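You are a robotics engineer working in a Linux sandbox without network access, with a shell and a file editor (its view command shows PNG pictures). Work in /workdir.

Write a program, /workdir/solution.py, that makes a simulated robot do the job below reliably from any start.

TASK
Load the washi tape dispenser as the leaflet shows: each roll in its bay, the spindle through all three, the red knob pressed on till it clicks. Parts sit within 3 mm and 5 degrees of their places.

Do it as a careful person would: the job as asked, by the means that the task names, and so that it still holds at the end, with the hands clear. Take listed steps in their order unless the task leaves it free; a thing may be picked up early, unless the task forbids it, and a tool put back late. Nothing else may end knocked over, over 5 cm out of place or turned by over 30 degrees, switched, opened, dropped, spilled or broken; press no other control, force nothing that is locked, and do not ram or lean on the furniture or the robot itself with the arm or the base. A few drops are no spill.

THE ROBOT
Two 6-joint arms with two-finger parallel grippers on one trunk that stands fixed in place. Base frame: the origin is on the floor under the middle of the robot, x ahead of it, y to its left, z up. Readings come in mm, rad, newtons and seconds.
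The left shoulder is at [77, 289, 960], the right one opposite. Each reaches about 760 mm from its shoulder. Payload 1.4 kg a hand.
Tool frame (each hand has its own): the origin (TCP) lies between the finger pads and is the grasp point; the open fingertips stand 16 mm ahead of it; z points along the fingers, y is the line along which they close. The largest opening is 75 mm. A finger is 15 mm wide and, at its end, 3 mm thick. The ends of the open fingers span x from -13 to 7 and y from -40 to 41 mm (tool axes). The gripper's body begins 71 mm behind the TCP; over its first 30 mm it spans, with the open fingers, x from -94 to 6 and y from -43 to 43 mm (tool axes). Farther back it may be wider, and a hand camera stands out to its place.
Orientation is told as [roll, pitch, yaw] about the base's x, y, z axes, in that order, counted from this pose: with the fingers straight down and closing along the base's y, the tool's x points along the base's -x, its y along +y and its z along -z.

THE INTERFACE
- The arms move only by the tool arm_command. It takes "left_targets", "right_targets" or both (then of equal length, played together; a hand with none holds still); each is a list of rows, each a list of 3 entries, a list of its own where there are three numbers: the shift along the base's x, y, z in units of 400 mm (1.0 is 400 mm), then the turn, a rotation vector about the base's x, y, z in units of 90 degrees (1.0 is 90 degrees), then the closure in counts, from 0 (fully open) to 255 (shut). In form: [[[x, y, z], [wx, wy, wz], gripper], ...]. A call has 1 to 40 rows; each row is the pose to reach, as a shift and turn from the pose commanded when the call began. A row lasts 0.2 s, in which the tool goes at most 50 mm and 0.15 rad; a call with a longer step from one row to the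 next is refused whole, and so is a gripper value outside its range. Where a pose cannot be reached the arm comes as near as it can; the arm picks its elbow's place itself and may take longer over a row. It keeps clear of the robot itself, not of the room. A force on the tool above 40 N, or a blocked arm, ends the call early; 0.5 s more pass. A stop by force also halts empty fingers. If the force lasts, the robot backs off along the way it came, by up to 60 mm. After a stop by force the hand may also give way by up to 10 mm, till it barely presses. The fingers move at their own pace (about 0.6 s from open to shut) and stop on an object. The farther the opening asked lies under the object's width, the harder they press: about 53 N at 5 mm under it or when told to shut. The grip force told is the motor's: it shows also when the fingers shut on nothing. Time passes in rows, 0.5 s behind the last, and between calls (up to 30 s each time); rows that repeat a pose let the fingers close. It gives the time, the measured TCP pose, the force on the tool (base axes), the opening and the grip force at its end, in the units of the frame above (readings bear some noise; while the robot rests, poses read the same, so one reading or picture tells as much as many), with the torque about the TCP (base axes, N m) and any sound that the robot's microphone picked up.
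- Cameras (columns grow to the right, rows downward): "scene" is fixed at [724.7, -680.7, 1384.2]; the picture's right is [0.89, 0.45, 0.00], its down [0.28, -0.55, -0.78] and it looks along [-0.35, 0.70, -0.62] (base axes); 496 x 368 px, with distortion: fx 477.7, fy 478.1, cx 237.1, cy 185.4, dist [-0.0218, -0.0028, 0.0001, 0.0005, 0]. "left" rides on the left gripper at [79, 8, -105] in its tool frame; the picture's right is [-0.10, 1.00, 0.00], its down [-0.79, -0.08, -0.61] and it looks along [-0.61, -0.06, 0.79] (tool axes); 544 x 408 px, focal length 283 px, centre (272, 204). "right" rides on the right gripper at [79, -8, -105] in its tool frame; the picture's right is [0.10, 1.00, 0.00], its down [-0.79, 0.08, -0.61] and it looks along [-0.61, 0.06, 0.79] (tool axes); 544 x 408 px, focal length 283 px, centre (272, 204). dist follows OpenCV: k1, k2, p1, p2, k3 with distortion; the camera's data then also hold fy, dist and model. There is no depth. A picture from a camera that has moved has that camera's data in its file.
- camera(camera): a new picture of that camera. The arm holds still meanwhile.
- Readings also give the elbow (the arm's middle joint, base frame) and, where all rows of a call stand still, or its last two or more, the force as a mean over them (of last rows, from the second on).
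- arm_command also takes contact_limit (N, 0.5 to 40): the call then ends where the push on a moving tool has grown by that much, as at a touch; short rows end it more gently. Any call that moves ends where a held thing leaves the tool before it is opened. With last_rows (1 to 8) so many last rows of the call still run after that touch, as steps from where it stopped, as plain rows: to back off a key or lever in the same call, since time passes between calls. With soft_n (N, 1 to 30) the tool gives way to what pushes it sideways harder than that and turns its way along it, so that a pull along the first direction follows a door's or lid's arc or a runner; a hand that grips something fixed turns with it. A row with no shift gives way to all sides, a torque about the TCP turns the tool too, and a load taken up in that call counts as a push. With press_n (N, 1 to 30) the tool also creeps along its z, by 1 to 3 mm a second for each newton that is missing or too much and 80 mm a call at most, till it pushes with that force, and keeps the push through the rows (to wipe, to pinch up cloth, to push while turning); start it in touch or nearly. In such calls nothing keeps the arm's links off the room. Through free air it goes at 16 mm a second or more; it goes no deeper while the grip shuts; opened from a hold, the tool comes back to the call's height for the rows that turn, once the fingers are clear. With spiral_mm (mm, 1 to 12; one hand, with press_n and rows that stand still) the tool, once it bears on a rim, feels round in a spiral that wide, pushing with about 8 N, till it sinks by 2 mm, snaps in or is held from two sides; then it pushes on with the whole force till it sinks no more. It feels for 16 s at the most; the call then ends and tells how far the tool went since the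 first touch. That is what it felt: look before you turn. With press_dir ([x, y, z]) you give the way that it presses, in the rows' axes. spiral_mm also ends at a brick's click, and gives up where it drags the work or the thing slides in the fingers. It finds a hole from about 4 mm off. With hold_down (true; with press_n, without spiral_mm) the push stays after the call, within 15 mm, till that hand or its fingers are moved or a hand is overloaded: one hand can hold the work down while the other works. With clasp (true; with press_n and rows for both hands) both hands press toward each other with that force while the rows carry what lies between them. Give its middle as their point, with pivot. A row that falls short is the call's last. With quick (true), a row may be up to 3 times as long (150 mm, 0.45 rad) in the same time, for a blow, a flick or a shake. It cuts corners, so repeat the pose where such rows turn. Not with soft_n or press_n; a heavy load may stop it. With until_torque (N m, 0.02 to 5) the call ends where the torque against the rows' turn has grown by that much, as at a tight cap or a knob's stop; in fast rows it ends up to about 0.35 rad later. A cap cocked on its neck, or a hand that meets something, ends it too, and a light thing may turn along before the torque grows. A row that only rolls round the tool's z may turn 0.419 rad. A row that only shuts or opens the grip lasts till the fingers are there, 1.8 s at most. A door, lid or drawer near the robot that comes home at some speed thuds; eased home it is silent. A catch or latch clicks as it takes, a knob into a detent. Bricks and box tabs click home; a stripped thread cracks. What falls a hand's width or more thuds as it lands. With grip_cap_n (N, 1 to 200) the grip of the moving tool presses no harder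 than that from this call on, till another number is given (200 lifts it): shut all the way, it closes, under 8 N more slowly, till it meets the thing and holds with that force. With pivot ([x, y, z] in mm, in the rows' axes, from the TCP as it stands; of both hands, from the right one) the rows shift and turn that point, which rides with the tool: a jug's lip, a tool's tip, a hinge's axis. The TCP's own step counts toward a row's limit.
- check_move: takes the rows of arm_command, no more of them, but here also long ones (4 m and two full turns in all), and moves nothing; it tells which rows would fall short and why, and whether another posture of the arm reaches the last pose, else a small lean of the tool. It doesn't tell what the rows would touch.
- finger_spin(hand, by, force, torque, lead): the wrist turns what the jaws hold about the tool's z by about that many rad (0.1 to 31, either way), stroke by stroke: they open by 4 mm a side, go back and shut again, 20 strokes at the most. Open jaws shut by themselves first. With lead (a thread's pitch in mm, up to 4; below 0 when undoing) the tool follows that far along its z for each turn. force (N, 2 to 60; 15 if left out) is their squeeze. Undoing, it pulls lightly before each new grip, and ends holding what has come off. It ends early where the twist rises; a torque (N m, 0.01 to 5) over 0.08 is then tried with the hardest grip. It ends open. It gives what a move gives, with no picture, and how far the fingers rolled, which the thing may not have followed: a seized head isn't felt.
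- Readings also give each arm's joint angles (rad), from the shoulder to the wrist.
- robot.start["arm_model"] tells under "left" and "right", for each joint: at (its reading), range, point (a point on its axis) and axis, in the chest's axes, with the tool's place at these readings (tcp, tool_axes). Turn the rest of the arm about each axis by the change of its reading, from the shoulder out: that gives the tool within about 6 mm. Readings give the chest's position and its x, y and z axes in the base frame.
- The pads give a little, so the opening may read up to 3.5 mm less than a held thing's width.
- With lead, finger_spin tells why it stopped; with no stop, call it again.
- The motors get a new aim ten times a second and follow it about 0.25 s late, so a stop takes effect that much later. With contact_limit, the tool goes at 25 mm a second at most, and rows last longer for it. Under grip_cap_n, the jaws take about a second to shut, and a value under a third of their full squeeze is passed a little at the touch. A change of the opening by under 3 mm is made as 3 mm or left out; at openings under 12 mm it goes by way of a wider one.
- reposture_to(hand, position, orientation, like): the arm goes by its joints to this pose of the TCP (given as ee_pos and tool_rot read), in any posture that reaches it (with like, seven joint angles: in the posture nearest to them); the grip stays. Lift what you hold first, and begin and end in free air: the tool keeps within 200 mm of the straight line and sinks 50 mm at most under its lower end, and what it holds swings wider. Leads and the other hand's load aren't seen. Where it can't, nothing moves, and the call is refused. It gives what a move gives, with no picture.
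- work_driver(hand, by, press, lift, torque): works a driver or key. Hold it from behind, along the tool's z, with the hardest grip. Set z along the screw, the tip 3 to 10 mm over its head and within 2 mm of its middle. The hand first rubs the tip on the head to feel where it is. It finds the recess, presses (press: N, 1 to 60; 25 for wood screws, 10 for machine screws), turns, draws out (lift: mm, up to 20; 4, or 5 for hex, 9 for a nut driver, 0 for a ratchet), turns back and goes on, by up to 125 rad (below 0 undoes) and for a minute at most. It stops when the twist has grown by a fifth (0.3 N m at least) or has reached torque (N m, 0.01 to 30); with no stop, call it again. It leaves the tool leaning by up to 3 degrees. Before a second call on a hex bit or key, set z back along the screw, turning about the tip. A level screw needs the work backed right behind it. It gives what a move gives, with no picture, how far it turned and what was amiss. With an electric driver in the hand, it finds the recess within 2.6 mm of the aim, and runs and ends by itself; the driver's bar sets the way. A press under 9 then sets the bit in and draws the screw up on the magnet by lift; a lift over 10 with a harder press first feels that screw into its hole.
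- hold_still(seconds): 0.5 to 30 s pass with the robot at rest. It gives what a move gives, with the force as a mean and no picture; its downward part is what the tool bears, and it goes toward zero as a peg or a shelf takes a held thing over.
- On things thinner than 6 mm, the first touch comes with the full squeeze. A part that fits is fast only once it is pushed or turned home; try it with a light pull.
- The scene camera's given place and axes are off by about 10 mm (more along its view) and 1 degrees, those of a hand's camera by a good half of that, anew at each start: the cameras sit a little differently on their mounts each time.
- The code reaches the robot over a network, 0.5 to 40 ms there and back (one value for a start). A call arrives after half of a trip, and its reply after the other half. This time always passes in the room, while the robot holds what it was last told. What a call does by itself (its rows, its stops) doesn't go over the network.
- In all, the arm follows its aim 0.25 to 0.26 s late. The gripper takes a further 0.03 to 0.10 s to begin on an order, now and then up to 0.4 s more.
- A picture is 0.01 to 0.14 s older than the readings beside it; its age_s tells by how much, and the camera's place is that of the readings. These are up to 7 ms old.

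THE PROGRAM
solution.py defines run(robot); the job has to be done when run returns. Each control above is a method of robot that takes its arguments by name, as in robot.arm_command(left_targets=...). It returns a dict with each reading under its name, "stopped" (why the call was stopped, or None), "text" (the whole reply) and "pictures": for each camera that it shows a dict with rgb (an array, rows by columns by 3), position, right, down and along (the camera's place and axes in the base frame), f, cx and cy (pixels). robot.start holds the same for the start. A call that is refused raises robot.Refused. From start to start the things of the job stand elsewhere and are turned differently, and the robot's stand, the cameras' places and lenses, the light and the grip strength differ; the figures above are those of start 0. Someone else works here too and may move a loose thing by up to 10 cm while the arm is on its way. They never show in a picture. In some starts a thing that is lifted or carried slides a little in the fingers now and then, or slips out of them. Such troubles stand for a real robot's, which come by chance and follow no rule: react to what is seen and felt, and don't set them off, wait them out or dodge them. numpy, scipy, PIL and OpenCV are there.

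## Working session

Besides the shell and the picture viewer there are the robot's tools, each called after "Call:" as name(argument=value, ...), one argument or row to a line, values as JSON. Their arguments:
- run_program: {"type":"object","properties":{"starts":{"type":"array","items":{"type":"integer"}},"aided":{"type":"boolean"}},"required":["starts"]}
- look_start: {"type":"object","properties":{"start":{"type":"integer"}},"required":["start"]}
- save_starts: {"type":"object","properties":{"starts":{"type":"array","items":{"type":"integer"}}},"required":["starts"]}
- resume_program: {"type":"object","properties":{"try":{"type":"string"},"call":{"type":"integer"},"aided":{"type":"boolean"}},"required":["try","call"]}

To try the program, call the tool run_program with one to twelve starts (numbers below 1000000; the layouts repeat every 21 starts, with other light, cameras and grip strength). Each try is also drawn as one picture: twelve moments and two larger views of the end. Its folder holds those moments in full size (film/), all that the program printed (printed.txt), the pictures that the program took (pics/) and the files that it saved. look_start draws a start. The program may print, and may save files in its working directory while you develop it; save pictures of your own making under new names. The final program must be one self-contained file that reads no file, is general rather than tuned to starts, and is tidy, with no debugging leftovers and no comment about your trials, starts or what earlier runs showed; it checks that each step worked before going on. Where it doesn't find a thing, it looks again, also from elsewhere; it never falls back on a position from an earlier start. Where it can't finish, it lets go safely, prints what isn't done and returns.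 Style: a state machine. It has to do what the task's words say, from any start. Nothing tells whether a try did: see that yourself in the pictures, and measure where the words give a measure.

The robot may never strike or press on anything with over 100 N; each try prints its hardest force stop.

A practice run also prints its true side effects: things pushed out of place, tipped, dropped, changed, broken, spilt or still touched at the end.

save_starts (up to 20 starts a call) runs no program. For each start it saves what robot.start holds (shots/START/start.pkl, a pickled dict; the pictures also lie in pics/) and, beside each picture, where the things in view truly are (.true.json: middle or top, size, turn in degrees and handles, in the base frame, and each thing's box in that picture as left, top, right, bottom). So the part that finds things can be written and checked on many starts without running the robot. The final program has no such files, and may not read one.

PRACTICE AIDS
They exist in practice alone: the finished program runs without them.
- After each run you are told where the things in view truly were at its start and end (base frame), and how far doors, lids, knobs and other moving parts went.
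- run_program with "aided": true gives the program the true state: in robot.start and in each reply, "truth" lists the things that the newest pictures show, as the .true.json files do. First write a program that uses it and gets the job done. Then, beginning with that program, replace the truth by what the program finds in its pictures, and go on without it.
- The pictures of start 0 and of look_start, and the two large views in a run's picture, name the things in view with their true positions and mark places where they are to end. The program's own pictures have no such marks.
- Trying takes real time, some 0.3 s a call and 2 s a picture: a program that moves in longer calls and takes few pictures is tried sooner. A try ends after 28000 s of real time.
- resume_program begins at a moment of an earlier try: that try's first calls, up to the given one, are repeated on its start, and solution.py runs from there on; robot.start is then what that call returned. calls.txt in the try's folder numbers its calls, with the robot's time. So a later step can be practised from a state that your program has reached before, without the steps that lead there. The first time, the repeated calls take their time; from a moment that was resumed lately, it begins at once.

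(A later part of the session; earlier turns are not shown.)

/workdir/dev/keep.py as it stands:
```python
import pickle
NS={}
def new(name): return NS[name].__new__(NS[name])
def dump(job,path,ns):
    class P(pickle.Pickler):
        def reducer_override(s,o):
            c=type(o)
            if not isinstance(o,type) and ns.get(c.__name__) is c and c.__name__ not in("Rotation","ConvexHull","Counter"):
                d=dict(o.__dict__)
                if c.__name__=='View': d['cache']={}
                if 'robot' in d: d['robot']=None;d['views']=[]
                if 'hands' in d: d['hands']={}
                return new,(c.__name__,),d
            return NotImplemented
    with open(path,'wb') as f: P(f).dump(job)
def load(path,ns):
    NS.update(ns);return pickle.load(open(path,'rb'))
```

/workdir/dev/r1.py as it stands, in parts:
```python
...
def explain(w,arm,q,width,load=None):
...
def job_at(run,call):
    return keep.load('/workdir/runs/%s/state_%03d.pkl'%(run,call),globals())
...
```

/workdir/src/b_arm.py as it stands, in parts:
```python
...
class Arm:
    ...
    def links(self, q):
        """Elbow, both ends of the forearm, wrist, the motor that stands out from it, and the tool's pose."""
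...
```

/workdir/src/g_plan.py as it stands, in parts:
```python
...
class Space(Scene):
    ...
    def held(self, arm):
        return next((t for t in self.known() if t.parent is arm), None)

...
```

```bash
cd /workdir && cat src/f_scene.py src/e_world.py
```

```text
def resting_poses(name):
    """The ways in which a thing can lie on the table, at the origin; the usual one comes first."""
    def turned(count, M, full=2):
        return list(pose(about(2, np.arange(count) * full * np.pi / count)) @ M)
    if name == "stand":
        return [turned(24, np.eye(4))]
    if name == "spindle":
        middle = shift(-SHAFT_LENGTH / 2, 0, 0)
        lean = pose(about(1, (HEAD_RADIUS - SHAFT_RADIUS) / SHAFT_LENGTH))
        return [turned(36, shift(0, 0, REST_HEIGHT) @ middle), turned(24, middle @ shift(0, 0, HEAD_RADIUS) @ lean)]
    if name == "knob":
        up = shift(0, 0, KNOB_LENGTH / 2)
        return [[up @ FLAT], [up @ inv(FLAT)], turned(12, shift(0, 0, KNOB_RADIUS))]
    return [[shift(0, 0, ROLLS[name][0] / 2) @ FLAT], turned(6, shift(0, 0, ROLL_RADIUS), 1)]


def distance_from(cells):
    """Negative inside."""
    outside, inside = (cv2.distanceTransform(np.uint8(c), cv2.DIST_L2, 5).clip(max=250) for c in (~cells, cells))
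    return CELL * (outside - inside)


def look_up(cells, points):
    i, j = (((points[..., k] - GRID[0, 0, k]) / CELL + 0.5).astype(int).clip(0, cells.shape[k] - 1) for k in (0, 1))
    return cells[i, j]


class Scene(Estimate):
    """Finds and follows the things in pictures, and maps the leaflet and the free table."""

    SIZES = {"stand": (120, 120), "spindle": (125, 15), "knob": (30, 30), **dict.fromkeys(ROLLS, (50, 50))}
    LEAN = np.tan(20 * DEG)                 # of the leaflet
    SEEN, SURE = 0.25, 0.42                 # least score of a fit that is expected, and of one that isn't
    FOUND = {"stand": 0.42, "spindle": 0.44, "knob": 0.55, **dict.fromkeys(ROLLS, 0.35)}    # in a search

    def __init__(self, arms):
        super().__init__(arms)
        self.leaflet = None                 # direction away from the robot, and the distance of its foot
        self.inland = np.full(GRID.shape[:2], 999.0)        # distance from the edge of the table
        self.open = np.full(GRID.shape[:2], 999.0)          # distance from things that aren't the job's

    def known(self):
        return [t for t in self.things.values()
                if t.origin is not None and (t.parent is not self.stand or self.stand.origin is not None)]

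    def covers(self, view, thing=None):
        """Everything else that may hide a thing in this view."""
        back, out = inv(view.camera()), []
        for arm, q, width in view.postures:
            margin = 0.3 if thing and thing.parent is arm else 1.2 if arm is view.arm else 2.5
            out.append((hand_solid(round(width), arm is not view.arm), back @ arm.tool(q), margin))
            if arm is not view.arm:
                out += [(solid, back @ M, 0.0) for solid, M in zip(LIMBS, arm.limbs(q))]
        return out + [(t.solid, back @ self.pose(t), 0.0) for t in self.known() if t is not thing]

    def set_white(self, views):
        """The table is the least warm of the bright surfaces below the cameras."""
        for arm in self.arms:
            pixels = []
            for v in (v for v in views if v.arm is arm):
                clear = v.from_above(v.clear_of(self.covers(v)), self.table) > 0.99
                near = (np.abs(GRID - [480, 0]) < [180, 250]).all(-1)
                pixels.append(v.from_above(v.image, self.table)[clear & near])
            pixels = np.vstack(pixels)
            pixels = pixels[(pixels.mean(1) > np.percentile(pixels.mean(1), 30)) & (pixels.max(1) < 250)]
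            order = np.argsort(pixels[:, 2] / pixels[:, 0])
            arm.white = np.median(pixels[order[int(0.75 * len(order)):int(0.95 * len(order))]], 0)

    def match(self, view, thing, start, expected, spread, others, blurs=(2.5, 1.7, 1.1, 0.8, 0.8)):
        """Fit from this start; the score counts edges, colour and nearness to what is expected."""
        fit = view.fit(thing.solid, start, expected, spread + np.diag([1e-2] * 3 + [1e-6] * 3), others, blurs)
        if fit is None:
            return 0, None
        patch = view.patch(thing, fit[0], others)
        colours = np.maximum(view.colour(thing.name), 0.5 * view.unclear())
        colour = view.sample(colours, patch[None]).mean() if len(patch) > 4 else 0
        mask = view.silhouette(thing.solid, fit[0])
        around = cv2.dilate(mask, np.ones((11, 11))) > cv2.dilate(mask, np.ones((3, 3)))
        outside = view.colour(thing.name)[around].mean()
        return fit[3] - 0.4 * max(0, 0.65 - colour + outside), fit

    def track(self, view, thing, least=0.3):
        """Refine a thing's pose from a view and tell the score, or None if it should be out of sight."""
        self.age(view.arm, view.q)
        others = self.covers(view, thing)
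        expected = inv(view.camera()) @ self.pose(thing)
        length = view.outline(thing.solid, expected, others)[3].sum()
        whole = thing.solid.visible(inv(expected)[:3, 3])[:, 13].sum() * view.f[0] / np.linalg.norm(expected[:3, 3])
        if length < max(40, 0 if thing.name == "spindle" and thing.parent else 0.75 * least * whole):
            return None
        expected, J = self.expect(view, thing)
        nudge = self.nudge(thing)
        spread = J @ self.P @ J.T + self.doubt(thing, *nudge)
        reach = 2.5 * np.sqrt(np.trace(spread[:3, :3]) / 2) * view.f[0] / np.linalg.norm(expected[:3, 3])
        starts = expected, view.slide(thing, expected, others, min(reach, 40))[1]
        score, fit = max((self.match(view, thing, M, expected, spread, others) for M in starts),
                         key=lambda m: m[0] - 0.002 * min(self.innovation(thing, expected, J, m[1])[2], 50) if m[1] else -1)
        if score < self.SURE + 0.1 and thing.parent is None:
            wide = self.cast_about(view, thing, expected, 9 * spread, others)
            if wide[0] > max(self.SURE, score + 0.1):
                score, fit = wide
        if score < self.SEEN:
            return score
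        before = self.P.copy()
        for _ in range(6 if score > self.SURE else 2):
            if self.innovation(thing, expected, J, fit)[2] < 20:
                self.update(thing, expected, J, fit)
                return score
            #D say('    loosen',thing.name,view.arm.hand,untwist(inv(expected)@fit[0])*[1,1,1,57,57,57])
            self.loosen(thing, *nudge)
            if thing.parent is not view.arm:
                self.loosen_arm(view.arm)
        self.P = before
        return 0

    def cast_about(self, view, thing, expected, spread, others):
        """The best fit a little way off what is expected, also nearer or farther."""
        far = np.linalg.norm(expected[:3, 3])
        slid = [view.slide(thing, pose(p=expected[:3, 3] * d / far) @ expected, others, 16 * view.f[0] / far)
                for d in (-16, -8, 0, 8, 16)]
        return max((self.match(view, thing, M, expected, spread, others, (4, 3, 2, 1.3, 0.8, 0.8))
                    for _, M in sorted(slid, key=lambda s: -s[0])[:2]), key=lambda m: m[0])

    def nudge(self, thing):
        """How far a thing may have slid unnoticed, along and about its parent's axes."""
        if thing.parent is None:
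            rise = 2.5 if thing.name == "spindle" else 0.1
            return (3, 3, rise), (0.5 * rise * DEG, 0.5 * rise * DEG, 3 * DEG)
        if thing.parent is self.stand:
            return (1.5, 0.7, 0.7), (0, 1.5 * DEG, 1.5 * DEG)
        return (1.5, 0.5, 1.5), (0.5 * DEG, 3 * DEG, 0.5 * DEG)

    def before_leaflet(self, points):
        away, foot = self.leaflet
        back = np.minimum(self.LEAN * (points[..., 2] - self.table), 165)       # higher up there is a wall
        return (foot + back - points[..., :2] @ away) / np.hypot(1, self.LEAN)

    def candidates(self, view, thing):
        """Spots on the table where a patch of the thing's colour and size is seen."""
        clear = view.clear_of(self.covers(view, thing))
        patch, table = (view.from_above(view.colour(n) * clear, self.table + 20) for n in (thing.name, "table"))
        length, width = np.array(self.SIZES[thing.name]) / CELL
        size, n = (length + width) / 2, int(length)
        cells, response = np.moveaxis(np.mgrid[-n:n + 1, -n:n + 1], 0, -1), 0
        for c, s in circle(1, 24)[:1 if length == width else 12]:
            u, v = cells @ [c, s] / length, cells @ [-s, c] / width
            core = (u * u + v * v < 0.3) if length == width else (np.abs(u) < 0.5) & (np.abs(v) < 0.5)
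            rim = (cv2.dilate(np.uint8(core), np.ones((9, 9))) > 0) & ~core
            response = np.maximum(response, cv2.filter2D(patch, -1, core / core.sum() - 1.3 * rim / rim.sum()))
        response = response * (cv2.GaussianBlur(table, (0, 0), 0.3 * size + 3) / 0.25).clip(max=1) * (self.inland > -10)
        peaks = (response == cv2.dilate(response, np.ones((int(size),) * 2))) & (response > 0.08)
        return [(r, view, spot) for r, spot in zip(response[peaks], GRID[peaks])]

    def guesses(self, thing, view, spot):
        """Fits of the thing, in each way that it can lie, at a spot of one view."""
        self.age(view.arm, view.q)
        others, back = self.covers(view, thing), inv(view.camera())
        reach = (0.2 * self.SIZES[thing.name][0] + 8) * view.f[0] / np.linalg.norm(apply(back, [[*spot, self.table]]))
        for poses in resting_poses(thing.name):
            slid = [(*view.slide(thing, back @ G, others, reach), G) for G in shift(*spot, self.table) @ poses]
            for _, start, guess in sorted(slid, key=lambda s: -s[0])[:1 + len(poses) // 8]:
                self.lay(thing, guess, 20, 12 * DEG)
                expected, J = self.expect(view, thing)
                score, fit = self.match(view, thing, start, expected, J @ self.P @ J.T, others, (4, 3, 2, 1.3, 0.8, 0.8))
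                if score > self.FOUND[thing.name]:
                    seen, k = view.camera() @ fit[0], int(abs(guess[2, 0]) > 0.5)
                    yaw = np.arctan2(*seen[1::-1, k]) - np.arctan2(*guess[1::-1, k])
                    yield score, pose(about(2, yaw) @ guess[:3, :3], [*seen[:2, 3], guess[2, 3]]), view, fit

    def find(self, thing, views, tries=5):
        """Search these views for a thing that may lie anywhere on the table."""
        spots = sorted((c for v in views for c in self.candidates(v, thing)), key=lambda c: -c[0])
        guesses = sorted((g for _, view, spot in spots[:tries] for g in self.guesses(thing, view, spot)),
                         key=lambda g: -g[0])
        thing.origin = None
        before, judged = self.save(), []
        for score, M, view, fit in guesses:
            if len(judged) > 4 or score < guesses[0][0] - 0.2:
                break
            if not any(np.abs((M - N)[:3, [0, 3]] / [0.2, 8]).max() < 1 for _, N, _ in judged):
                self.lay(thing, M, 20, 12 * DEG)
                self.age(view.arm, view.q)
                self.update(thing, *self.expect(view, thing), fit)
                scores = [score] + [s for v in views if v is not view for s in [self.track(v, thing, 0.6)] if s is not None]
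                moved = not thing.handled and abs(M[2, 3] - self.table - resting_poses(thing.name)[0][0][2, 3]) > 4
                judged.append(((np.sum(scores) + 0.2) / (len(scores) + 0.5) - 0.05 * moved, M, self.save()))
                self.restore(before)
        score, _, state = max(judged, key=lambda j: j[0], default=(0, 0, 0))
        #D say('find',thing.name,*['%.2f %s %s;'%(s,M[:3,3].round(),M[:3,0].round(1)) for s,M,_ in judged])
        if score > self.FOUND[thing.name]:
            self.restore(state)
        return thing.origin is not None

    def judge(self, thing, views, unseen=0):
        """Follow a thing through the views and tell how well they bear out its pose."""
        scores = [s for view in views for s in [self.track(view, thing, 0.45)] if s is not None]
        #D say('judge',thing.name,np.array(scores)*10)
        return (np.sum(scores) + 0.1) / (len(scores) + 0.5) if scores else unseen

    def find_in_stand(self, part, places, views):
        """Try these poses in the stand's frame for a part."""
        part.origin = None
        before, judged = self.save(), []
        for M in places:
            self.put(part, self.pose(self.stand) @ M, (2, 1, 1), (0, 1.5 * DEG, 1.5 * DEG), self.stand)
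            judged.append((self.judge(part, views), self.save()))
            self.restore(before)
        score, state = max(judged, key=lambda j: j[0])
        if score > 0.35:
            self.restore(state)
        return part.origin is not None

    def find_again(self, thing, views):
        """Search for a thing on the table; if it isn't found, it stays where it was thought to be."""
        before, thing.origin = self.save(), None
        found = self.find(thing, views)
        if not found:
            self.restore(before)
        return found

    def find_leaflet(self, views):
        """The leaning plane behind the stand on which the print agrees between the two cameras."""
        prints = []
        for v in views:
            clear, light = v.clear_of(self.covers(v)), np.log(v.image.mean(2) + 20)
            fine, coarse = (cv2.GaussianBlur(light * clear, (0, 0), s) / (cv2.GaussianBlur(clear, (0, 0), s) + 1e-3)
                            for s in (2, 9))
            prints.append((fine - coarse).clip(-0.25, 0.25) * clear)
        middle = self.pose(self.stand)[:2, 3]
        along, height = np.mgrid[-260:261:10, 20:280:10].reshape(2, -1)

        def best(angles, distances):
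            scores = []
            for a in angles:
                away = distances[:, None] + height * self.LEAN
                flat = np.stack(np.broadcast_arrays(away, along, self.table + height), -1)
                points = apply(pose(about(2, a), [*middle, 0]), flat)
                left, right = (sum(v.at(p, points) for v, p in zip(views, prints) if v.arm is arm) for arm in self.arms)
                scores.append((left * right).sum(1))
            i, j = np.unravel_index(np.argmax(scores), np.shape(scores))
            return angles[i], distances[j]
        angle, distance = best(np.arange(-80, 81, 4) * DEG, np.arange(30, 340, 8))
        angle, distance = best(angle + np.arange(-4, 5) * DEG, distance + np.arange(-10, 11, 2))
        away = np.array([np.cos(angle), np.sin(angle)])
        self.leaflet = away, middle @ away + distance

    def map_table(self, views):
        """The table is the plain grey area round the stand; what else stands on it is clutter."""
        grey = seen = 0
        for v in views:
            clear = v.clear_of(self.covers(v))
            soft = cv2.GaussianBlur(np.log(v.image.mean(2) + 20), (0, 0), 1)
            plain = np.hypot(cv2.Sobel(soft, -1, 1, 0), cv2.Sobel(soft, -1, 0, 1)) < 0.4
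            grey = grey + v.from_above(v.colour("table") * plain * clear, self.table)
            seen = seen + v.from_above(clear, self.table)
        before = GRID @ self.leaflet[0] < self.leaflet[1]
        free = cv2.morphologyEx(np.uint8((grey > 0.45 * seen + 0.2) & before), cv2.MORPH_OPEN, np.ones((3, 3)))
        count, labels = cv2.connectedComponents(free)
        near = np.linalg.norm(GRID - self.pose(self.stand)[:2, 3], axis=2) < 250
        sizes = np.bincount(labels[near & (free > 0)], minlength=count)
        cells = cv2.findNonZero(np.uint8(sizes[labels] > 0.15 * sizes.max()))
        top = cv2.fillConvexPoly(np.zeros_like(free), cv2.convexHull(cells), 1)
        self.inland = distance_from(top == 0)
        self.open = distance_from((self.inland > 12) & (grey < 0.4 * seen) & (seen > 0.5))
        self.claim(self.known())

    def claim(self, things):
        """What was seen at the places of these things isn't clutter."""
        ground, clutter = np.dstack([GRID, np.full(GRID.shape[:2], self.table + 20)]), self.open < 0
        for thing in things:
            clutter &= thing.solid.distance(apply(inv(self.pose(thing)), ground)) > 32
        self.open = distance_from(cv2.morphologyEx(np.uint8(clutter), cv2.MORPH_OPEN, np.ones((3, 3))) > 0)


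# ---------------------------------------------------------------- what is where

FLAT = pose(about(1, np.pi / 2))            # a part lying with its x downward


class Thing:
    def __init__(self, name, solid, slot):
        self.name, self.solid, self.slot = name, solid, slot
        self.parent = None                  # the table, an arm or the stand
        self.origin = None                  # pose in the parent's frame; None while it is not found
        self.handled = False


class Estimate:
    """Kalman filter over the errors of both arms, the table's height and the poses of the things."""

    ARM_SPREAD = np.r_[np.array([0.7, 0.7, 0.7, 2.5, 2, 3]) * DEG, 15, 8, 8, [0.6 * DEG] * 3]
    TIP_SPREAD = np.array([3.5, 8, 3.0])                    # of the fingertips' place as the arms stand at first
    PLAY = np.r_[[1.1] * 3, [0.4 * DEG] * 3]                # the part of an arm's error that changes as it moves
    TABLE = 36

    def __init__(self, arms):
        self.arms = list(arms)
        solids = {"stand": stand_solid(), **{name: roll_solid(ROLLS[name][0]) for name in ROLLS},
                  "spindle": spindle_solid(), "knob": knob_solid()}
        self.things = {n: Thing(n, s, np.arange(6) + 37 + 6 * i) for i, (n, s) in enumerate(solids.items())}
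        self.stand = self.things["stand"]
        self.x = np.zeros(37 + 6 * len(solids))
        self.x[self.TABLE] = 740
        self.P = np.diag(np.r_[np.tile(np.r_[self.ARM_SPREAD, self.PLAY], 2), 15, np.ones(6 * len(solids))] ** 2)
        self.slots = {arm: np.arange(18) + 18 * i for i, arm in enumerate(self.arms)}
        self.last_q = {arm: arm.q for arm in self.arms}
        for arm, k in self.slots.items():
            J = np.array([(arm.tool(error=e) - arm.tool())[:3, 3] / 1e-6 for e in 1e-6 * np.eye(18)]).T
            P = self.P[np.ix_(k, k)]
            self.P[np.ix_(k, k)] = np.linalg.inv(np.linalg.inv(P) + J.T @ np.diag(self.TIP_SPREAD ** -2) @ J)

    @property
    def table(self):
        return self.x[self.TABLE]

    def save(self):
        return self.x.copy(), self.P.copy(), dict(self.last_q), [(t.parent, t.origin) for t in self.things.values()]

    def restore(self, state):
        self.x, self.P, self.last_q = state[0].copy(), state[1].copy(), dict(state[2])
        for thing, place in zip(self.things.values(), state[3]):
            thing.parent, thing.origin = place
        for arm in self.arms:
            arm.error = self.x[self.slots[arm]]

    def frame(self, parent, x):
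        if parent is None:
            return shift(0, 0, x[self.TABLE])
        return parent.tool(error=x[self.slots[parent]]) if isinstance(parent, Arm) else self.pose(parent, x)

    def pose(self, thing, x=None):
        x = self.x if x is None else x
        return self.frame(thing.parent, x) @ thing.origin @ twist(x[thing.slot])

    def put(self, thing, M, shifts, turns, parent=None):
        """Set a thing's pose anew, with its uncertainty along and about the parent's axes."""
        thing.parent, thing.origin = parent, inv(self.frame(parent, self.x)) @ M
        self.x[thing.slot] = self.P[thing.slot] = self.P[:, thing.slot] = 0
        self.loosen(thing, shifts, turns)

    def lay(self, thing, M, shift_by, turn_by):
        self.put(thing, M, (shift_by, shift_by, 0.15), (0.1 * DEG, 0.1 * DEG, turn_by))

    def doubt(self, thing, shifts, turns):
        R = np.kron(np.eye(2), thing.origin[:3, :3])
        return R.T @ np.diag(np.r_[shifts, turns] ** 2.0) @ R

    def loosen(self, thing, shifts, turns):
        self.P[np.ix_(thing.slot, thing.slot)] += self.doubt(thing, shifts, turns)

    def loosen_arm(self, arm):
        k = self.slots[arm]
        self.P[k, k] += np.r_[0.1 * self.ARM_SPREAD, 1.5 * self.PLAY] ** 2

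    def age(self, arm, q):
        """Forget as much of the arm's play as it has moved."""
        keep = np.exp(-np.abs(q - self.last_q[arm]).max() / 0.6 - 0.01)
        k = self.slots[arm][12:]
        self.x[k] *= keep
        self.P[k] *= keep
        self.P[:, k] *= keep
        self.P[k, k] += (1 - keep ** 2) * self.PLAY ** 2
        self.last_q[arm], arm.error = q, self.x[self.slots[arm]]

    def expect(self, view, thing):
        """The thing's pose in the camera's frame and its derivative by the state."""
        def relative(x):
            return inv(view.camera(x[self.slots[view.arm]])) @ self.pose(thing, x)
        used, link = [self.TABLE, *self.slots[view.arm]], thing
        while isinstance(link, Thing):
            used, link = used + [*link.slot], link.parent
        M, J = relative(self.x), np.zeros((6, len(self.x)))
        for i in {*used, *self.slots.get(link, [])}:
            D = inv(M) @ relative(self.x + 1e-6 * (np.arange(len(self.x)) == i))
            J[:, i] = np.array([*D[:3, 3], D[2, 1], D[0, 2], D[1, 0]]) / 1e-6
        return M, J

    def innovation(self, thing, expected, J, fit):
        """Gain terms of a fit, and how surprising it is."""
        M, H, g = fit[:3]
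        ray = np.r_[inv(M)[:3, 3] * 0.005, 0, 0, 0]
        spin = 0.2 * DEG if thing is self.stand else 3.0
        floor = np.diag(np.r_[[np.linalg.norm(ray) / 5] * 3, spin, 0.2 * DEG, 0.2 * DEG] ** 2) + np.outer(ray, ray)
        residual = g + H @ untwist(inv(expected) @ M)
        soften = np.linalg.inv(np.eye(6) + H @ (J @ self.P @ J.T + floor))
        miss = np.linalg.solve(H + 1e-3 * np.diag([1, 1, 1, 300, 300, 300]), residual)
        return soften @ H, soften @ residual, miss @ soften @ H @ miss

    def update(self, thing, expected, J, fit):
        H, g, _ = self.innovation(thing, expected, J, fit)
        K = self.P @ J.T
        self.x += K @ g
        self.P -= K @ H @ K.T
        self.P = (self.P + self.P.T) / 2
        for other in self.things.values():
            if other.origin is not None:
                other.origin = other.origin @ twist(self.x[other.slot])
                self.x[other.slot] = 0
        for arm in self.arms:
            arm.error = self.x[self.slots[arm]]
```

```bash
cd /workdir && cat dev/r1.py dev/lib.py dev/see2.py dev/sum.sh; ls runs/024_start70 runs/024_start70/film; cut -c1-260 runs/024_start70/log.txt | grep -v '^    ' | sed -n 1,140p
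```

```text
# explain low-ease routes: replays a run's geometry from looks/checkpoints
from lib import *
import keep
def explain(w,arm,q,width,load=None):
    other=[a for a in w.arms if a is not arm][0]
    c,r,want=w.spheres(arm,q[None],width,load);c=c[0];n=len(hand_spheres(width))
    poses={t:None for t in w.known() if load and load in (t,t.parent)}
    name=lambda i,n,m:'hand%s'%hand_spheres(width)[i,:3].round() if i<n else 'load' if i<m-8 else ['wrist','motor','elbow','end','f1','f2','f3','heel'][i-m+8]
    f=(w.distance(c,poses)-r)/want;i=f.argmin();h=c[i,2]-w.table
    d=dict(table=h,trunk=max(c[i,0]-125,c[i,2]-1000),leaf=w.before_leaflet(c[i])-10,clutter=max(look_up(w.open,c[i][None])[0]-6,h-CLUTTER_HEIGHT),**{t.name:t.solid.distance(apply(inv(w.pose(t)),c[i][None]))[0] for t in w.known() if t not in poses})
    th,sz,_=w.spheres(other,other.q[None],other.width);th=th[0];D=cdist(c,th)-sz-r[:,None];D[:,sz==0]=999;a,b=np.unravel_index(D.argmin(),D.shape)
    return 'room %.1f | %s-%s %.1f at %s| arms %s-%s %.1f'%(arm.room(q)/.12,name(i,n,len(c)),min(d,key=d.get),f[i],c[i].round(),name(a,n,len(c)),name(b,n,len(th)),(D.min()-10)/15)
def job_at(run,call):
    return keep.load('/workdir/runs/%s/state_%03d.pkl'%(run,call),globals())
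def show(w,arm,goal,width=75):
    r=w.route(arm,goal,width,w.other(arm).q);path,least=r.path,r.ease;load=w.held(arm);other=[a for a in w.arms if a is not arm][0]
    print(arm.hand,'least %.1f'%least,[arm.tool(q)[:3,3].round() for q in [arm.q,*path]],'other',other.tool()[:3,3].round())
    P=np.vstack([np.linspace(a,b,12) for a,b in zip([arm.q,*path],path)]);e=w.ease_at(arm,P,width,{t:None for t in w.known() if load and load in (t,t.parent)},load,[other.q]);print(e)
    print('  ',explain(w,arm,P[e.argmin()],width,load))
import os,glob,sys,time,pickle
for _f in sorted(glob.glob('/workdir/src/*.py')): exec(compile(open(_f).read().replace('#D ','' if os.environ.get('D') else '#'),_f,'exec'))
from show import rec,pics,grid,zoom,log
np.set_printoptions(precision=1,suppress=True,linewidth=200)
SURV=[f'007_start{i}' for i in range(12)]+[f'008_start{i}' for i in range(33,42)]
def dots(im,uv,col=(0,255,0),k=1,r=10):
    for p in uv: cv2.circle(im,tuple((((p+.5)*k-.5)*16).astype(int).tolist()),r,col,-1,cv2.LINE_AA,4)
NAMES={'dispenser stand':'stand','teal washi roll':'teal','pink washi roll':'pink','yellow washi roll':'yellow','spindle':'spindle','red end knob':'knob','dispenser leaflet':'leaflet','spindle rest':'rest'}
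def truth(replies):
    d={}
    for r in replies:
        if not isinstance(r,dict): continue
        t=r.get('truth') or []
        if isinstance(t,dict): t=t.get('things',[])
        for x in t:
            n=NAMES.get(x['name'])
            if n:
                M=pose(about(2,x['yaw']*DEG),x['centre'])
                d[n]=M@shift(0,0,-32) if n=='stand' else M@shift(65-HEAD_LENGTH/2,0,0)@pose(about(2,np.pi)) if n=='spindle' else M if n in('leaflet','rest') else pose(FLAT[:3,:3],[*x['centre'][:2],740+x['size'][2]/2])
    return d
def overlay(v,items,k=1,others=()):
    im=cv2.resize(v.image.astype(np.uint8),None,fx=k,fy=k,interpolation=cv2.INTER_CUBIC)
    for j,(s,M) in enumerate(items):
        p,uv,n,l=v.outline(s,M,[*others,*[(a,b,0) for i,(a,b) in enumerate(items) if i!=j]]);dots(im,uv,[(0,255,0),(255,0,255),(0,0,255),(0,0,255),(0,0,255),(0,255,255)][j%6],k,6 if k==1 else 10)
    return im
def load_survey(run):
    R=rec(run);st=R[0][2];arms={h:Arm(st,h) for h in HANDS};V=[]
    for n,k,r in R[1:]:
        if n=='camera': V.append(View(r['pictures'][k['camera']],arms[k['camera']],arms.values()))
        else:
            for a in arms.values(): a.read(r)
    return arms,V,truth([r for n,k,r in R])

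def worlds():
    K={**pickle.load(open('/workdir/dev/v5_0.pkl','rb')),**pickle.load(open('/workdir/dev/v5_1.pkl','rb'))};out={}
    for run in SURV:
        E,V,tr=K[run];T=E.things
        for n in T:
            if T[n].origin is None: E.lay(T[n],tr[n],3,.1)
        sp=E.pose(T['spindle']);E.rest=pose(about(2,heading(sp)),[*apply(sp,[[50.5,0,0]])[0,:2],E.table])
        out[int(run[9:])%21]=E
    return out
exec(open('/workdir/dev/dbg.py').read());STATE['out']=sys.stdout
class End(Exception): pass
class Replay:
    class Refused(Exception): pass
    def __init__(s,run,upto=9999):
        from PIL import Image
        s.R=rec(run);s.start=s.R[0][2];s.i=0;s.upto=upto;s.files=[f for f in sorted(glob.glob(f'/workdir/runs/{run}/pics/*.png'),key=lambda f:int(os.path.basename(f).split('_')[0])) if '/000_' not in f][-sum(x[0]=='camera' for x in s.R):];s.k=0;s.Image=Image
    def __getattr__(s,n):
        def call(**k):
            s.i+=1;STATE['calls']=s.i
            if s.i>=min(len(s.R),s.upto+1): raise End()
            m,kk,r=s.R[s.i]
            if m!=n or (n=='camera' and k!=kk): print('DIVERGED at',s.i,n,m);raise End()
            if n=='camera':
                r['pictures'][k['camera']]['rgb']=np.array(s.Image.open(s.files[s.k]).convert('RGB'));s.k+=1;STATE['pics']=s.k
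            return r
        return call
def replay(run,upto=9999,show=(),k=1,quiet=True,crop=None,cols=3):
    """replays with the run's own solution.py; overlays at these call numbers"""
    src=open(f'/workdir/runs/{run}/solution.py').read();g={'__name__':'sol'};exec(compile(src,run,'exec'),g)
    R=Replay(run,upto);job=g['Job'](R);ims=[];g['STATE']['out']=open(os.devnull,'w') if quiet else sys.stdout;g['STATE'].update(keep=0,dir='/tmp')
    g['print']=lambda *a,**k: None if quiet or k.get('file') not in (None,sys.stdout) else print(*a,**k)
    old=job.look
    def look(*a,**kw):
        g['STATE']['calls']=R.i;out=old(*a,**kw)
        if R.i in show:
            for v in job.views:
                w=job.world;im=overlay(v,[(t.solid,inv(v.camera())@w.pose(t)) for t in w.known()],k,w.covers(v)[:4])
                cv2.putText(im,f'{R.i} {v.arm.hand}',(4,16),0,.55,(0,255,255),2);ims.append(im)
        return out
    job.look=look
    try: job.run()
    except End: pass
    if ims: grid(ims,cols)
    return job,g
def raw(run,calls,cols=3,k=1):
    R=rec(run);P=Replay(run);idx=[i for i,x in enumerate(R) if x[0]=='camera'];ims=[]
    for c in calls:
        im=cv2.resize(np.array(P.Image.open(P.files[idx.index(c)]).convert('RGB')),None,fx=k,fy=k,interpolation=cv2.INTER_CUBIC);cv2.putText(im,f'{c} {R[c][1]["camera"]}',(4,16),0,.55,(0,255,255),2);ims.append(im)
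    grid(ims,cols)

def first_start(run):
    for f in sorted(glob.glob('/workdir/runs/*_%s/rec.pkl'%run.split('_')[1]))[::-1]:
        st=pickle.load(open(f,'rb'))[2]
        if len(st['pictures'])>2 and st['t']==0: return st
def stream(path):
    with open(path,'rb') as f:
        while True:
            try: yield pickle.load(f)
            except EOFError: return
class Looks:
    def __init__(s,run):
        if '_' not in run or 'start' not in run: run=os.path.basename(glob.glob(f'/workdir/runs/{run.split("_")[0]}_start{run.split("_")[1] if "_" in run else "*"}')[0])
        s.run=run;s.P=Replay(run);s.L=list(stream(f'/workdir/runs/{run}/looks.pkl'));s.cams=[(k['camera'],r['pictures'][k['camera']]) for n,k,r in s.P.R if n=='camera']
        s.arms=[Arm(s.P.start if len(s.P.start['pictures'])>2 and 'arm_model' in s.P.start else first_start(run),h) for h in HANDS];s.w=Planner(s.arms);s.by={l['call']:l for l in s.L}
    def set(s,S):
        w=s.w;w.x,w.P=S['x'].copy(),S['P'].copy();ref={None:None,'stand':w.stand,**{a.hand:a for a in s.arms}}
        for a in s.arms:
            d=S['arms'][a.hand];a.q,a.width,a.mount,a.white=d['q'],d['width'],d['mount'],d['white'];w.last_q[a]=d['last'];a.error=w.x[w.slots[a]]
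        for n,(p,o) in S['things'].items(): w.things[n].parent,w.things[n].origin=ref[p],o
    def view(s,i):
        h,p=s.cams[i];return View({**p,'rgb':np.array(s.P.Image.open(s.P.files[i]).convert('RGB'))},s.arms[HANDS.index(h)],s.arms)
    def load(s,l,when='before'):
        l=s.by[l] if isinstance(l,int) else l;s.set(l[when]);n=len(l['hands']);return [s.view(i) for i in range(l['pic']-n,l['pic'])]
    def ims(s,calls,k=1,when='after',hands='lr'):
        out=[]
        for c in calls:
            for v in s.load(c,when):
                if v.arm.hand[0] in hands: out.append(draw(s.w,v,k,f'{s.run} {c} {v.arm.hand}'))
        return out
def draw(w,v,k=1,text=''):
    im=overlay(v,[(t.solid,inv(v.camera())@w.pose(t)) for t in w.known()],k,w.covers(v)[:4]);cv2.putText(im,text,(4,16),0,.5,(0,255,255),2);return im
from lib import *
# see2.py k cols RUN:call[hand] ...
ims=[];C={}
for a in sys.argv[3:]:
    run,c=a.split(':');L=C.setdefault(run,None) or Looks(run);C[run]=L;h=c.lstrip('0123456789') or 'lr'
    ims+=L.ims([int(c.rstrip('lr'))],float(sys.argv[1]),hands=h)
grid(ims,int(sys.argv[2]))
#!/bin/bash
# sum.sh NNN
for d in /workdir/runs/$1*; do echo "--- $(basename $d)"; python - $d <<'E'
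import sys,re
out='';low={}
for l in open(sys.argv[1]+'/log.txt'):
    c,_,t=l.strip().partition(' ');t=re.sub(r'\s+',' ',t.strip()).replace('[ ','[').replace(' ]',']')
    if t.startswith('== STATE fetch'): out+=f'\n{c} '+t[15:]
    elif t.startswith('TROUBLE'): out+=f' !!{c} '+t[8:60]+'!!'
    elif t.startswith('before release'): out+=' rel'+t[15:]
    elif t.startswith('insert'): p=t.split('[');out+=' i%s:%s'%('/'.join(p[0].split()[1:]),p[1].split()[0])
    elif t.startswith('engage'): out+=' eng%s:%s'%(t.split()[1],t.split()[5])
    elif t.startswith('press'): out+=' p'+t.split()[1]
    elif t.startswith('TEXT'): out+=f' <{c} '+t[6:50]+'>'
    elif t.startswith('loosen') and int(c)>9: out+='~'
    elif t.startswith('bring'): out+='.'
    elif t.startswith('go ') and float(t.split()[3])<0.8: out+=f' go{c}:{t.split()[3]}'
    elif t.startswith('== STATE inspect'): out+='\n'
    elif t.startswith('final'): out+=' '+t[6:9]+t[t.index('['):]
    elif t.startswith('end'): out+=' | '+t
    elif t.startswith('pic') and float(t.split()[4])<.35: out+=f' ({c}{t.split()[2]} {t.split()[3][:3]}{t.split()[4]})'
print(out.strip())
E
done
runs/024_start70:
calls.txt
film
film.png
follow.pkl
log.txt
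looks.pkl
pics
printed.txt
rec.pkl
solution.py
state_000.pkl
state_009.pkl
state_028.pkl
state_038.pkl
state_050.pkl
state_055.pkl
state_057.pkl
state_061.pkl
state_063.pkl
state_065.pkl
state_067.pkl
state_069.pkl
state_071.pkl
state_073.pkl
state_075.pkl
state_077.pkl
state_079.pkl
state_081.pkl
state_083.pkl
state_085.pkl
state_087.pkl
state_089.pkl

runs/024_start70/film:
00_0s.png
01_34s.png
02_46s.png
03_51s.png
04_66s.png
05_87s.png
06_99s.png
07_113s.png
08_126s.png
09_133s.png
10_149s.png
11_158s.png
  0 == STATE survey
  0 CHECKPOINT survey
  9     loosen stand left [ 1.7 13.5 -0.4  1.8  0.2 -2.8]
  9     loosen stand left [-17.1   9.   -2.5   0.4  -3.1   1.5]
  9     loosen stand left [-17.1   9.   -2.5   0.4  -3.1   1.5]
  9     loosen stand left [-17.1   9.   -2.5   0.4  -3.1   1.5]
  9     loosen stand left [-17.1   9.   -2.5   0.4  -3.1   1.5]
  9     loosen stand left [ -8.6 -15.9 -38.8  -0.   -3.9   5.6]
  9     loosen stand left [ -8.6 -15.9 -38.8  -0.   -3.9   5.6]
  9     loosen stand left [ -8.6 -15.9 -38.8  -0.   -3.9   5.6]
  9     loosen stand right [-16.1 -10.3 -19.7   0.8  -3.4  -1.8]
  9     loosen stand right [-16.1 -10.3 -19.7   0.8  -3.4  -1.8]
  9     loosen stand right [-16.1 -10.3 -19.7   0.8  -3.4  -1.8]
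  9     loosen stand right [-16.1 -10.3 -19.7   0.8  -3.4  -1.8]
  9 find stand 0.67 [577.  83. 740.] [-0.8  0.5  0. ]; 0.35 [567.  69. 740.] [ 0.8 -0.6  0. ]; 0.57 [572. 111. 740.] [-0.8  0.6  0. ]; 0.15 [822. 533. 740.] [ 0.1 -1.   0. ]; 0.58 [553.  66. 740.] [-0.7  0.7  0. ];
  9 find teal 0.60 [514. 189. 750.] [ 0. -0. -1.];
  9 find pink 0.57 [457. 265. 746.] [ 0. -0. -1.];
  9 find yellow 0.57 [391. 141. 751.] [ 0. -0. -1.];
  9 find spindle 0.66 [543.   8. 761.] [-0.8  0.6  0. ]; 0.58 [549.   9. 751.] [-0.7  0.7 -0.1]; 0.54 [540.  12. 751.] [-0.8  0.7 -0.1]; 0.63 [529.  16. 761.] [-0.8  0.6  0. ]; 0.41 [478.  61. 751.] [ 0.8 -0.6 -0.1];
  9 find knob 0.69 [475. -20. 746.] [ 0.  0. -1.]; 0.52 [471. -22. 751.] [ 0.9 -0.5  0. ]; 0.53 [475. -20. 746.] [0. 0. 1.];
  9 == STATE choose
  9 CHECKPOINT choose
  9 world sta(593,91,736|146) tea(515,189,746|70) pin(459,265,744|163) yel(389,140,749|115) spi(540,6,760|139) kno(476,-20,745|-84) table 736.5
  9 goal [540. 140.] -60 ['teal'] now -3.3 then -0.2
  9 == STATE fetch teal left 1.7 [400. 200.]
  9 CHECKPOINT fetch
  9 go right 1 2.0
 10 go left 1 2.0
 13     pic 8 l stand 0.61 
 13     pic 8 l teal 0.69 
 13     pic 8 l pink 0.69 
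 13     pic 8 l yellow 0.58 
 13     pic 8 l spindle 0.54 
 13     pic 8 r stand 0.65 
 13     pic 8 r teal 0.60 
 13     pic 8 r spindle 0.71 
 13     pic 8 r knob 0.84 
 14   glide left 0 miss 3.9 [-1.9  1.7 -2.9]
 15   glide left 1 miss 1.0 [ 0.8 -0.1  0.6]
 16     pic 9 l teal 0.64 
 17   glide left 0 miss 1.9 [-0.4  0.8 -1.6]
 18   glide left 1 miss 2.2 [-0.7  0.5 -2. ]
 19   glide left 2 miss 1.7 [-0.7 -0.3 -1.5]
 20   glide left 3 miss 1.6 [-0.8 -0.3 -1.4]
 21     pic 10 l teal 0.61 
 22   glide left 0 miss 1.7 [-0.8 -0.2 -1.5]
 23   glide left 1 miss 1.8 [-0.5  0.4 -1.7]
 24   glide left 2 miss 1.7 [-0.5  0.7 -1.5]
 25   glide left 3 miss 2.5 [-0.6  1.9 -1.4]
 26 clasp teal 46.5 [ 1.8 -0.7  1.4  0.5  0.3 -0.1]
 27   glide left 0 miss 1.8 [ 0.9 -0.7  1.3]
 28     pic 11 l teal 0.71 
 28 == STATE set_down
 28 CHECKPOINT set_down
 28 go left 1 2.0
 31     loosen teal left [ 0.4  0.4  2.3 -0.1  0.2 -0. ]
 31     pic 13 l teal 0.61 
 31     pic 13 l pink 0.65 
 31     pic 13 l yellow 0.72 
 31     pic 13 r stand 0.67 
 31     pic 13 r spindle 0.63 
 31     pic 13 r knob 0.78 
 32   glide left 0 miss 3.0 [ 0.9 -1.1  2.7]
 33   glide left 1 miss 0.7 [ 0.4 -0.3  0.4]
 34     pic 14 l teal 0.57 
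 35   glide left 0 miss 3.8 [ 1.   1.2 -3.4]
 37   glide left 0 miss 1.0 [ 0.8  0.4 -0.5]
 38     pic 15 l teal 0.69 
 38 == STATE choose
 38 CHECKPOINT choose
 38 world sta(593,91,738|146) tea(399,198,747|103) pin(459,264,746|-16) yel(390,139,751|159) spi(541,6,762|139) kno(477,-21,747|-110) table 738.5
 38 goal [540. 180.] -50 [] now -2.1 then -0.3
 38 == STATE fetch stand right 1.4 [520. 140.]
 38 CHECKPOINT fetch
 38 go left 1 2.0
 39 go right 1 1.4
 42     pic 17 r stand 0.72 
 42     pic 17 r pink 0.52 
 42     pic 17 l stand 0.70 
 42     pic 17 l teal 0.61 
 42     pic 17 l pink 0.54 
 42     pic 17 l yellow 0.59 
 42     pic 17 l spindle 0.67 
 42     pic 17 l knob 0.71 
 43   glide right 0 miss 1.4 [-1.  -0.3 -1. ]
 44     pic 18 r stand 0.74 
 45   glide right 0 miss 1.2 [-0.7  0.5 -0.9]
 46     pic 19 r stand 0.73 
 47 clasp stand 11.9 [ 0.7 -0.3  0.1  0.   0.1  0. ]
 49   glide right 0 miss 2.5 [-2.1 -1.2  0.3]
 50     pic 20 r stand 0.58 
 50 == STATE set_down
 50 CHECKPOINT set_down
 50 go right 1 1.6
 53     pic 22 r stand 0.70 
 53     pic 22 r teal 0.60 
 53     pic 22 r pink 0.54 
 53     pic 22 r yellow 0.64 
 53     pic 22 l stand 0.66 
 53     pic 22 l teal 0.58 
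 53     pic 22 l pink 0.59 
 53     pic 22 l yellow 0.57 
 53     pic 22 l spindle 0.72 
 53     pic 22 l knob 0.73 
 54   glide right 0 miss 7.7 [-0.2 -3.6 -6.8]
 55   glide right 1 miss 8.1 [-0.2 -2.8 -7.6]
 55 TROUBLE something is in the way
 55 == STATE recover
 55 CHECKPOINT recover
 57   glide right 0 miss 3.3 [-1.8 -2.5 -0.9]
 57 == STATE search
 57 CHECKPOINT search
 59 go left 1 1.7
 60 TEXT ['left hand out of reach, approached as far as the arm can: row 8 (row 8: the arm would meet the other arm; short by 13.0 mm and 0.052 rad)']
 61 TROUBLE left hand out of reach, approached as far as the arm can: row 8 (row 8: the arm would meet the other arm; short by 13.0 mm and 0.052 rad)
 61 == STATE recover
 61 CHECKPOINT recover
 62 TEXT ['right hand out of reach, approached as far as the arm can: row 1 (row 1: the arm would meet the other arm; short by 8.0 mm and 0.017 rad)']
 63 TROUBLE right hand out of reach, approached as far as the arm can: row 1 (row 1: the arm would meet the other arm; short by 8.0 mm and 0.017 rad)
 63 == STATE recover
 63 CHECKPOINT recover
 64 TEXT ['right hand out of reach, approached as far as the arm can: row 1 (row 1: the arm would meet the other arm; short by 9.0 mm and 0.035 rad)']
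 65 TROUBLE right hand out of reach, approached as far as the arm can: row 1 (row 1: the arm would meet the other arm; short by 9.0 mm and 0.035 rad)
 65 == STATE recover
 65 CHECKPOINT recover
 66 TEXT ['right hand out of reach, approached as far as the arm can: row 1 (row 1: the arm would meet the other arm; short by 10.0 mm and 0.035 rad)']
 67 TROUBLE right hand out of reach, approached as far as the arm can: row 1 (row 1: the arm would meet the other arm; short by 10.0 mm and 0.035 rad)
 67 == STATE recover
 67 CHECKPOINT recover
 68 TEXT ['right hand out of reach, approached as far as the arm can: row 1 (row 1: the arm would meet the other arm; short by 12.0 mm and 0.035 rad)']
 69 TROUBLE right hand out of reach, approached as far as the arm can: row 1 (row 1: the arm would meet the other arm; short by 12.0 mm and 0.035 rad)
 69 == STATE recover
 69 CHECKPOINT recover
 70 TEXT ['right hand out of reach, approached as far as the arm can: row 1 (row 1: the arm would meet the other arm; short by 10.0 mm and 0.035 rad)']
 71 TROUBLE right hand out of reach, approached as far as the arm can: row 1 (row 1: the arm would meet the other arm; short by 10.0 mm and 0.035 rad)
 71 == STATE recover
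 71 CHECKPOINT recover
 72 TEXT ['right hand out of reach, approached as far as the arm can: row 1 (row 1: the arm would meet the other arm; short by 10.0 mm and 0.035 rad)']
 73 TROUBLE right hand out of reach, approached as far as the arm can: row 1 (row 1: the arm would meet the other arm; short by 10.0 mm and 0.035 rad)
 73 == STATE recover
```

View /workdir/runs/024_start70/film.png

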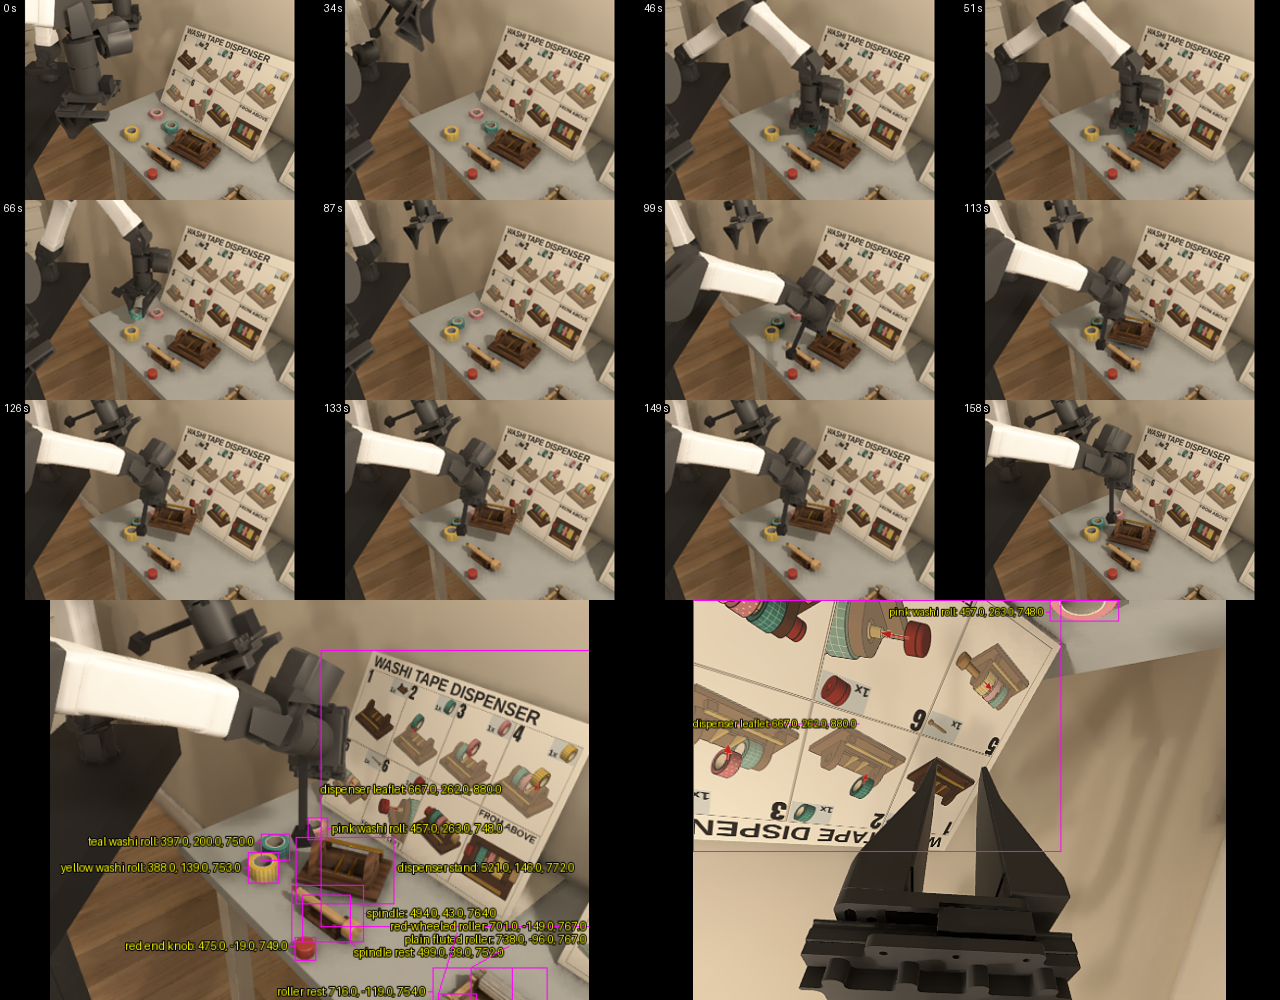

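```bash
cd /workdir/dev && export OMP_NUM_THREADS=1 OPENBLAS_NUM_THREADS=1 && cat > /tmp/t.py <<'E'
from r1 import *
for c in (50,55,57,61,63,71):
    j=job_at('024_start70',c);w=j.world
    print(c)
    for a in j.arms:
        L=a.links(a.q)
        print(' ',a.hand,'q',np.round(a.q,2).tolist(),[x.round().tolist() for x in L[:5]],L[5][:3,3].round(),a.force)
        print('    ',explain(w,a,a.q,a.width,w.held(a)))
R=rec('024_start70')
for i in range(50,58):
    n,k,r=R[i]
    print(i,n,r.get('text','')[:600].replace('\n',' | ') if n!='camera' else '')
E
PYTHONPATH=. python /tmp/t.py
```

```text
Traceback (most recent call last):
  File "/tmp/t.py", line 1, in <module>
    from r1 import *
  File "/workdir/dev/r1.py", line 2, in <module>
    from lib import *
  File "/workdir/dev/lib.py", line 2, in <module>
    for _f in sorted(glob.glob('/workdir/src/*.py')): exec(compile(open(_f).read().replace('#D ','' if os.environ.get('D') else '#'),_f,'exec'))
                                                      ~~~~^^^^^^^^^^^^^^^^^^^^^^^^^^^^^^^^^^^^^^^^^^^^^^^^^^^^^^^^^^^^^^^^^^^^^^^^^^^^^^^^^^^^^^
  File "/workdir/src/a_geom.py", line 6, in <module>
    import cv2
ModuleNotFoundError: No module named 'cv2'
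```

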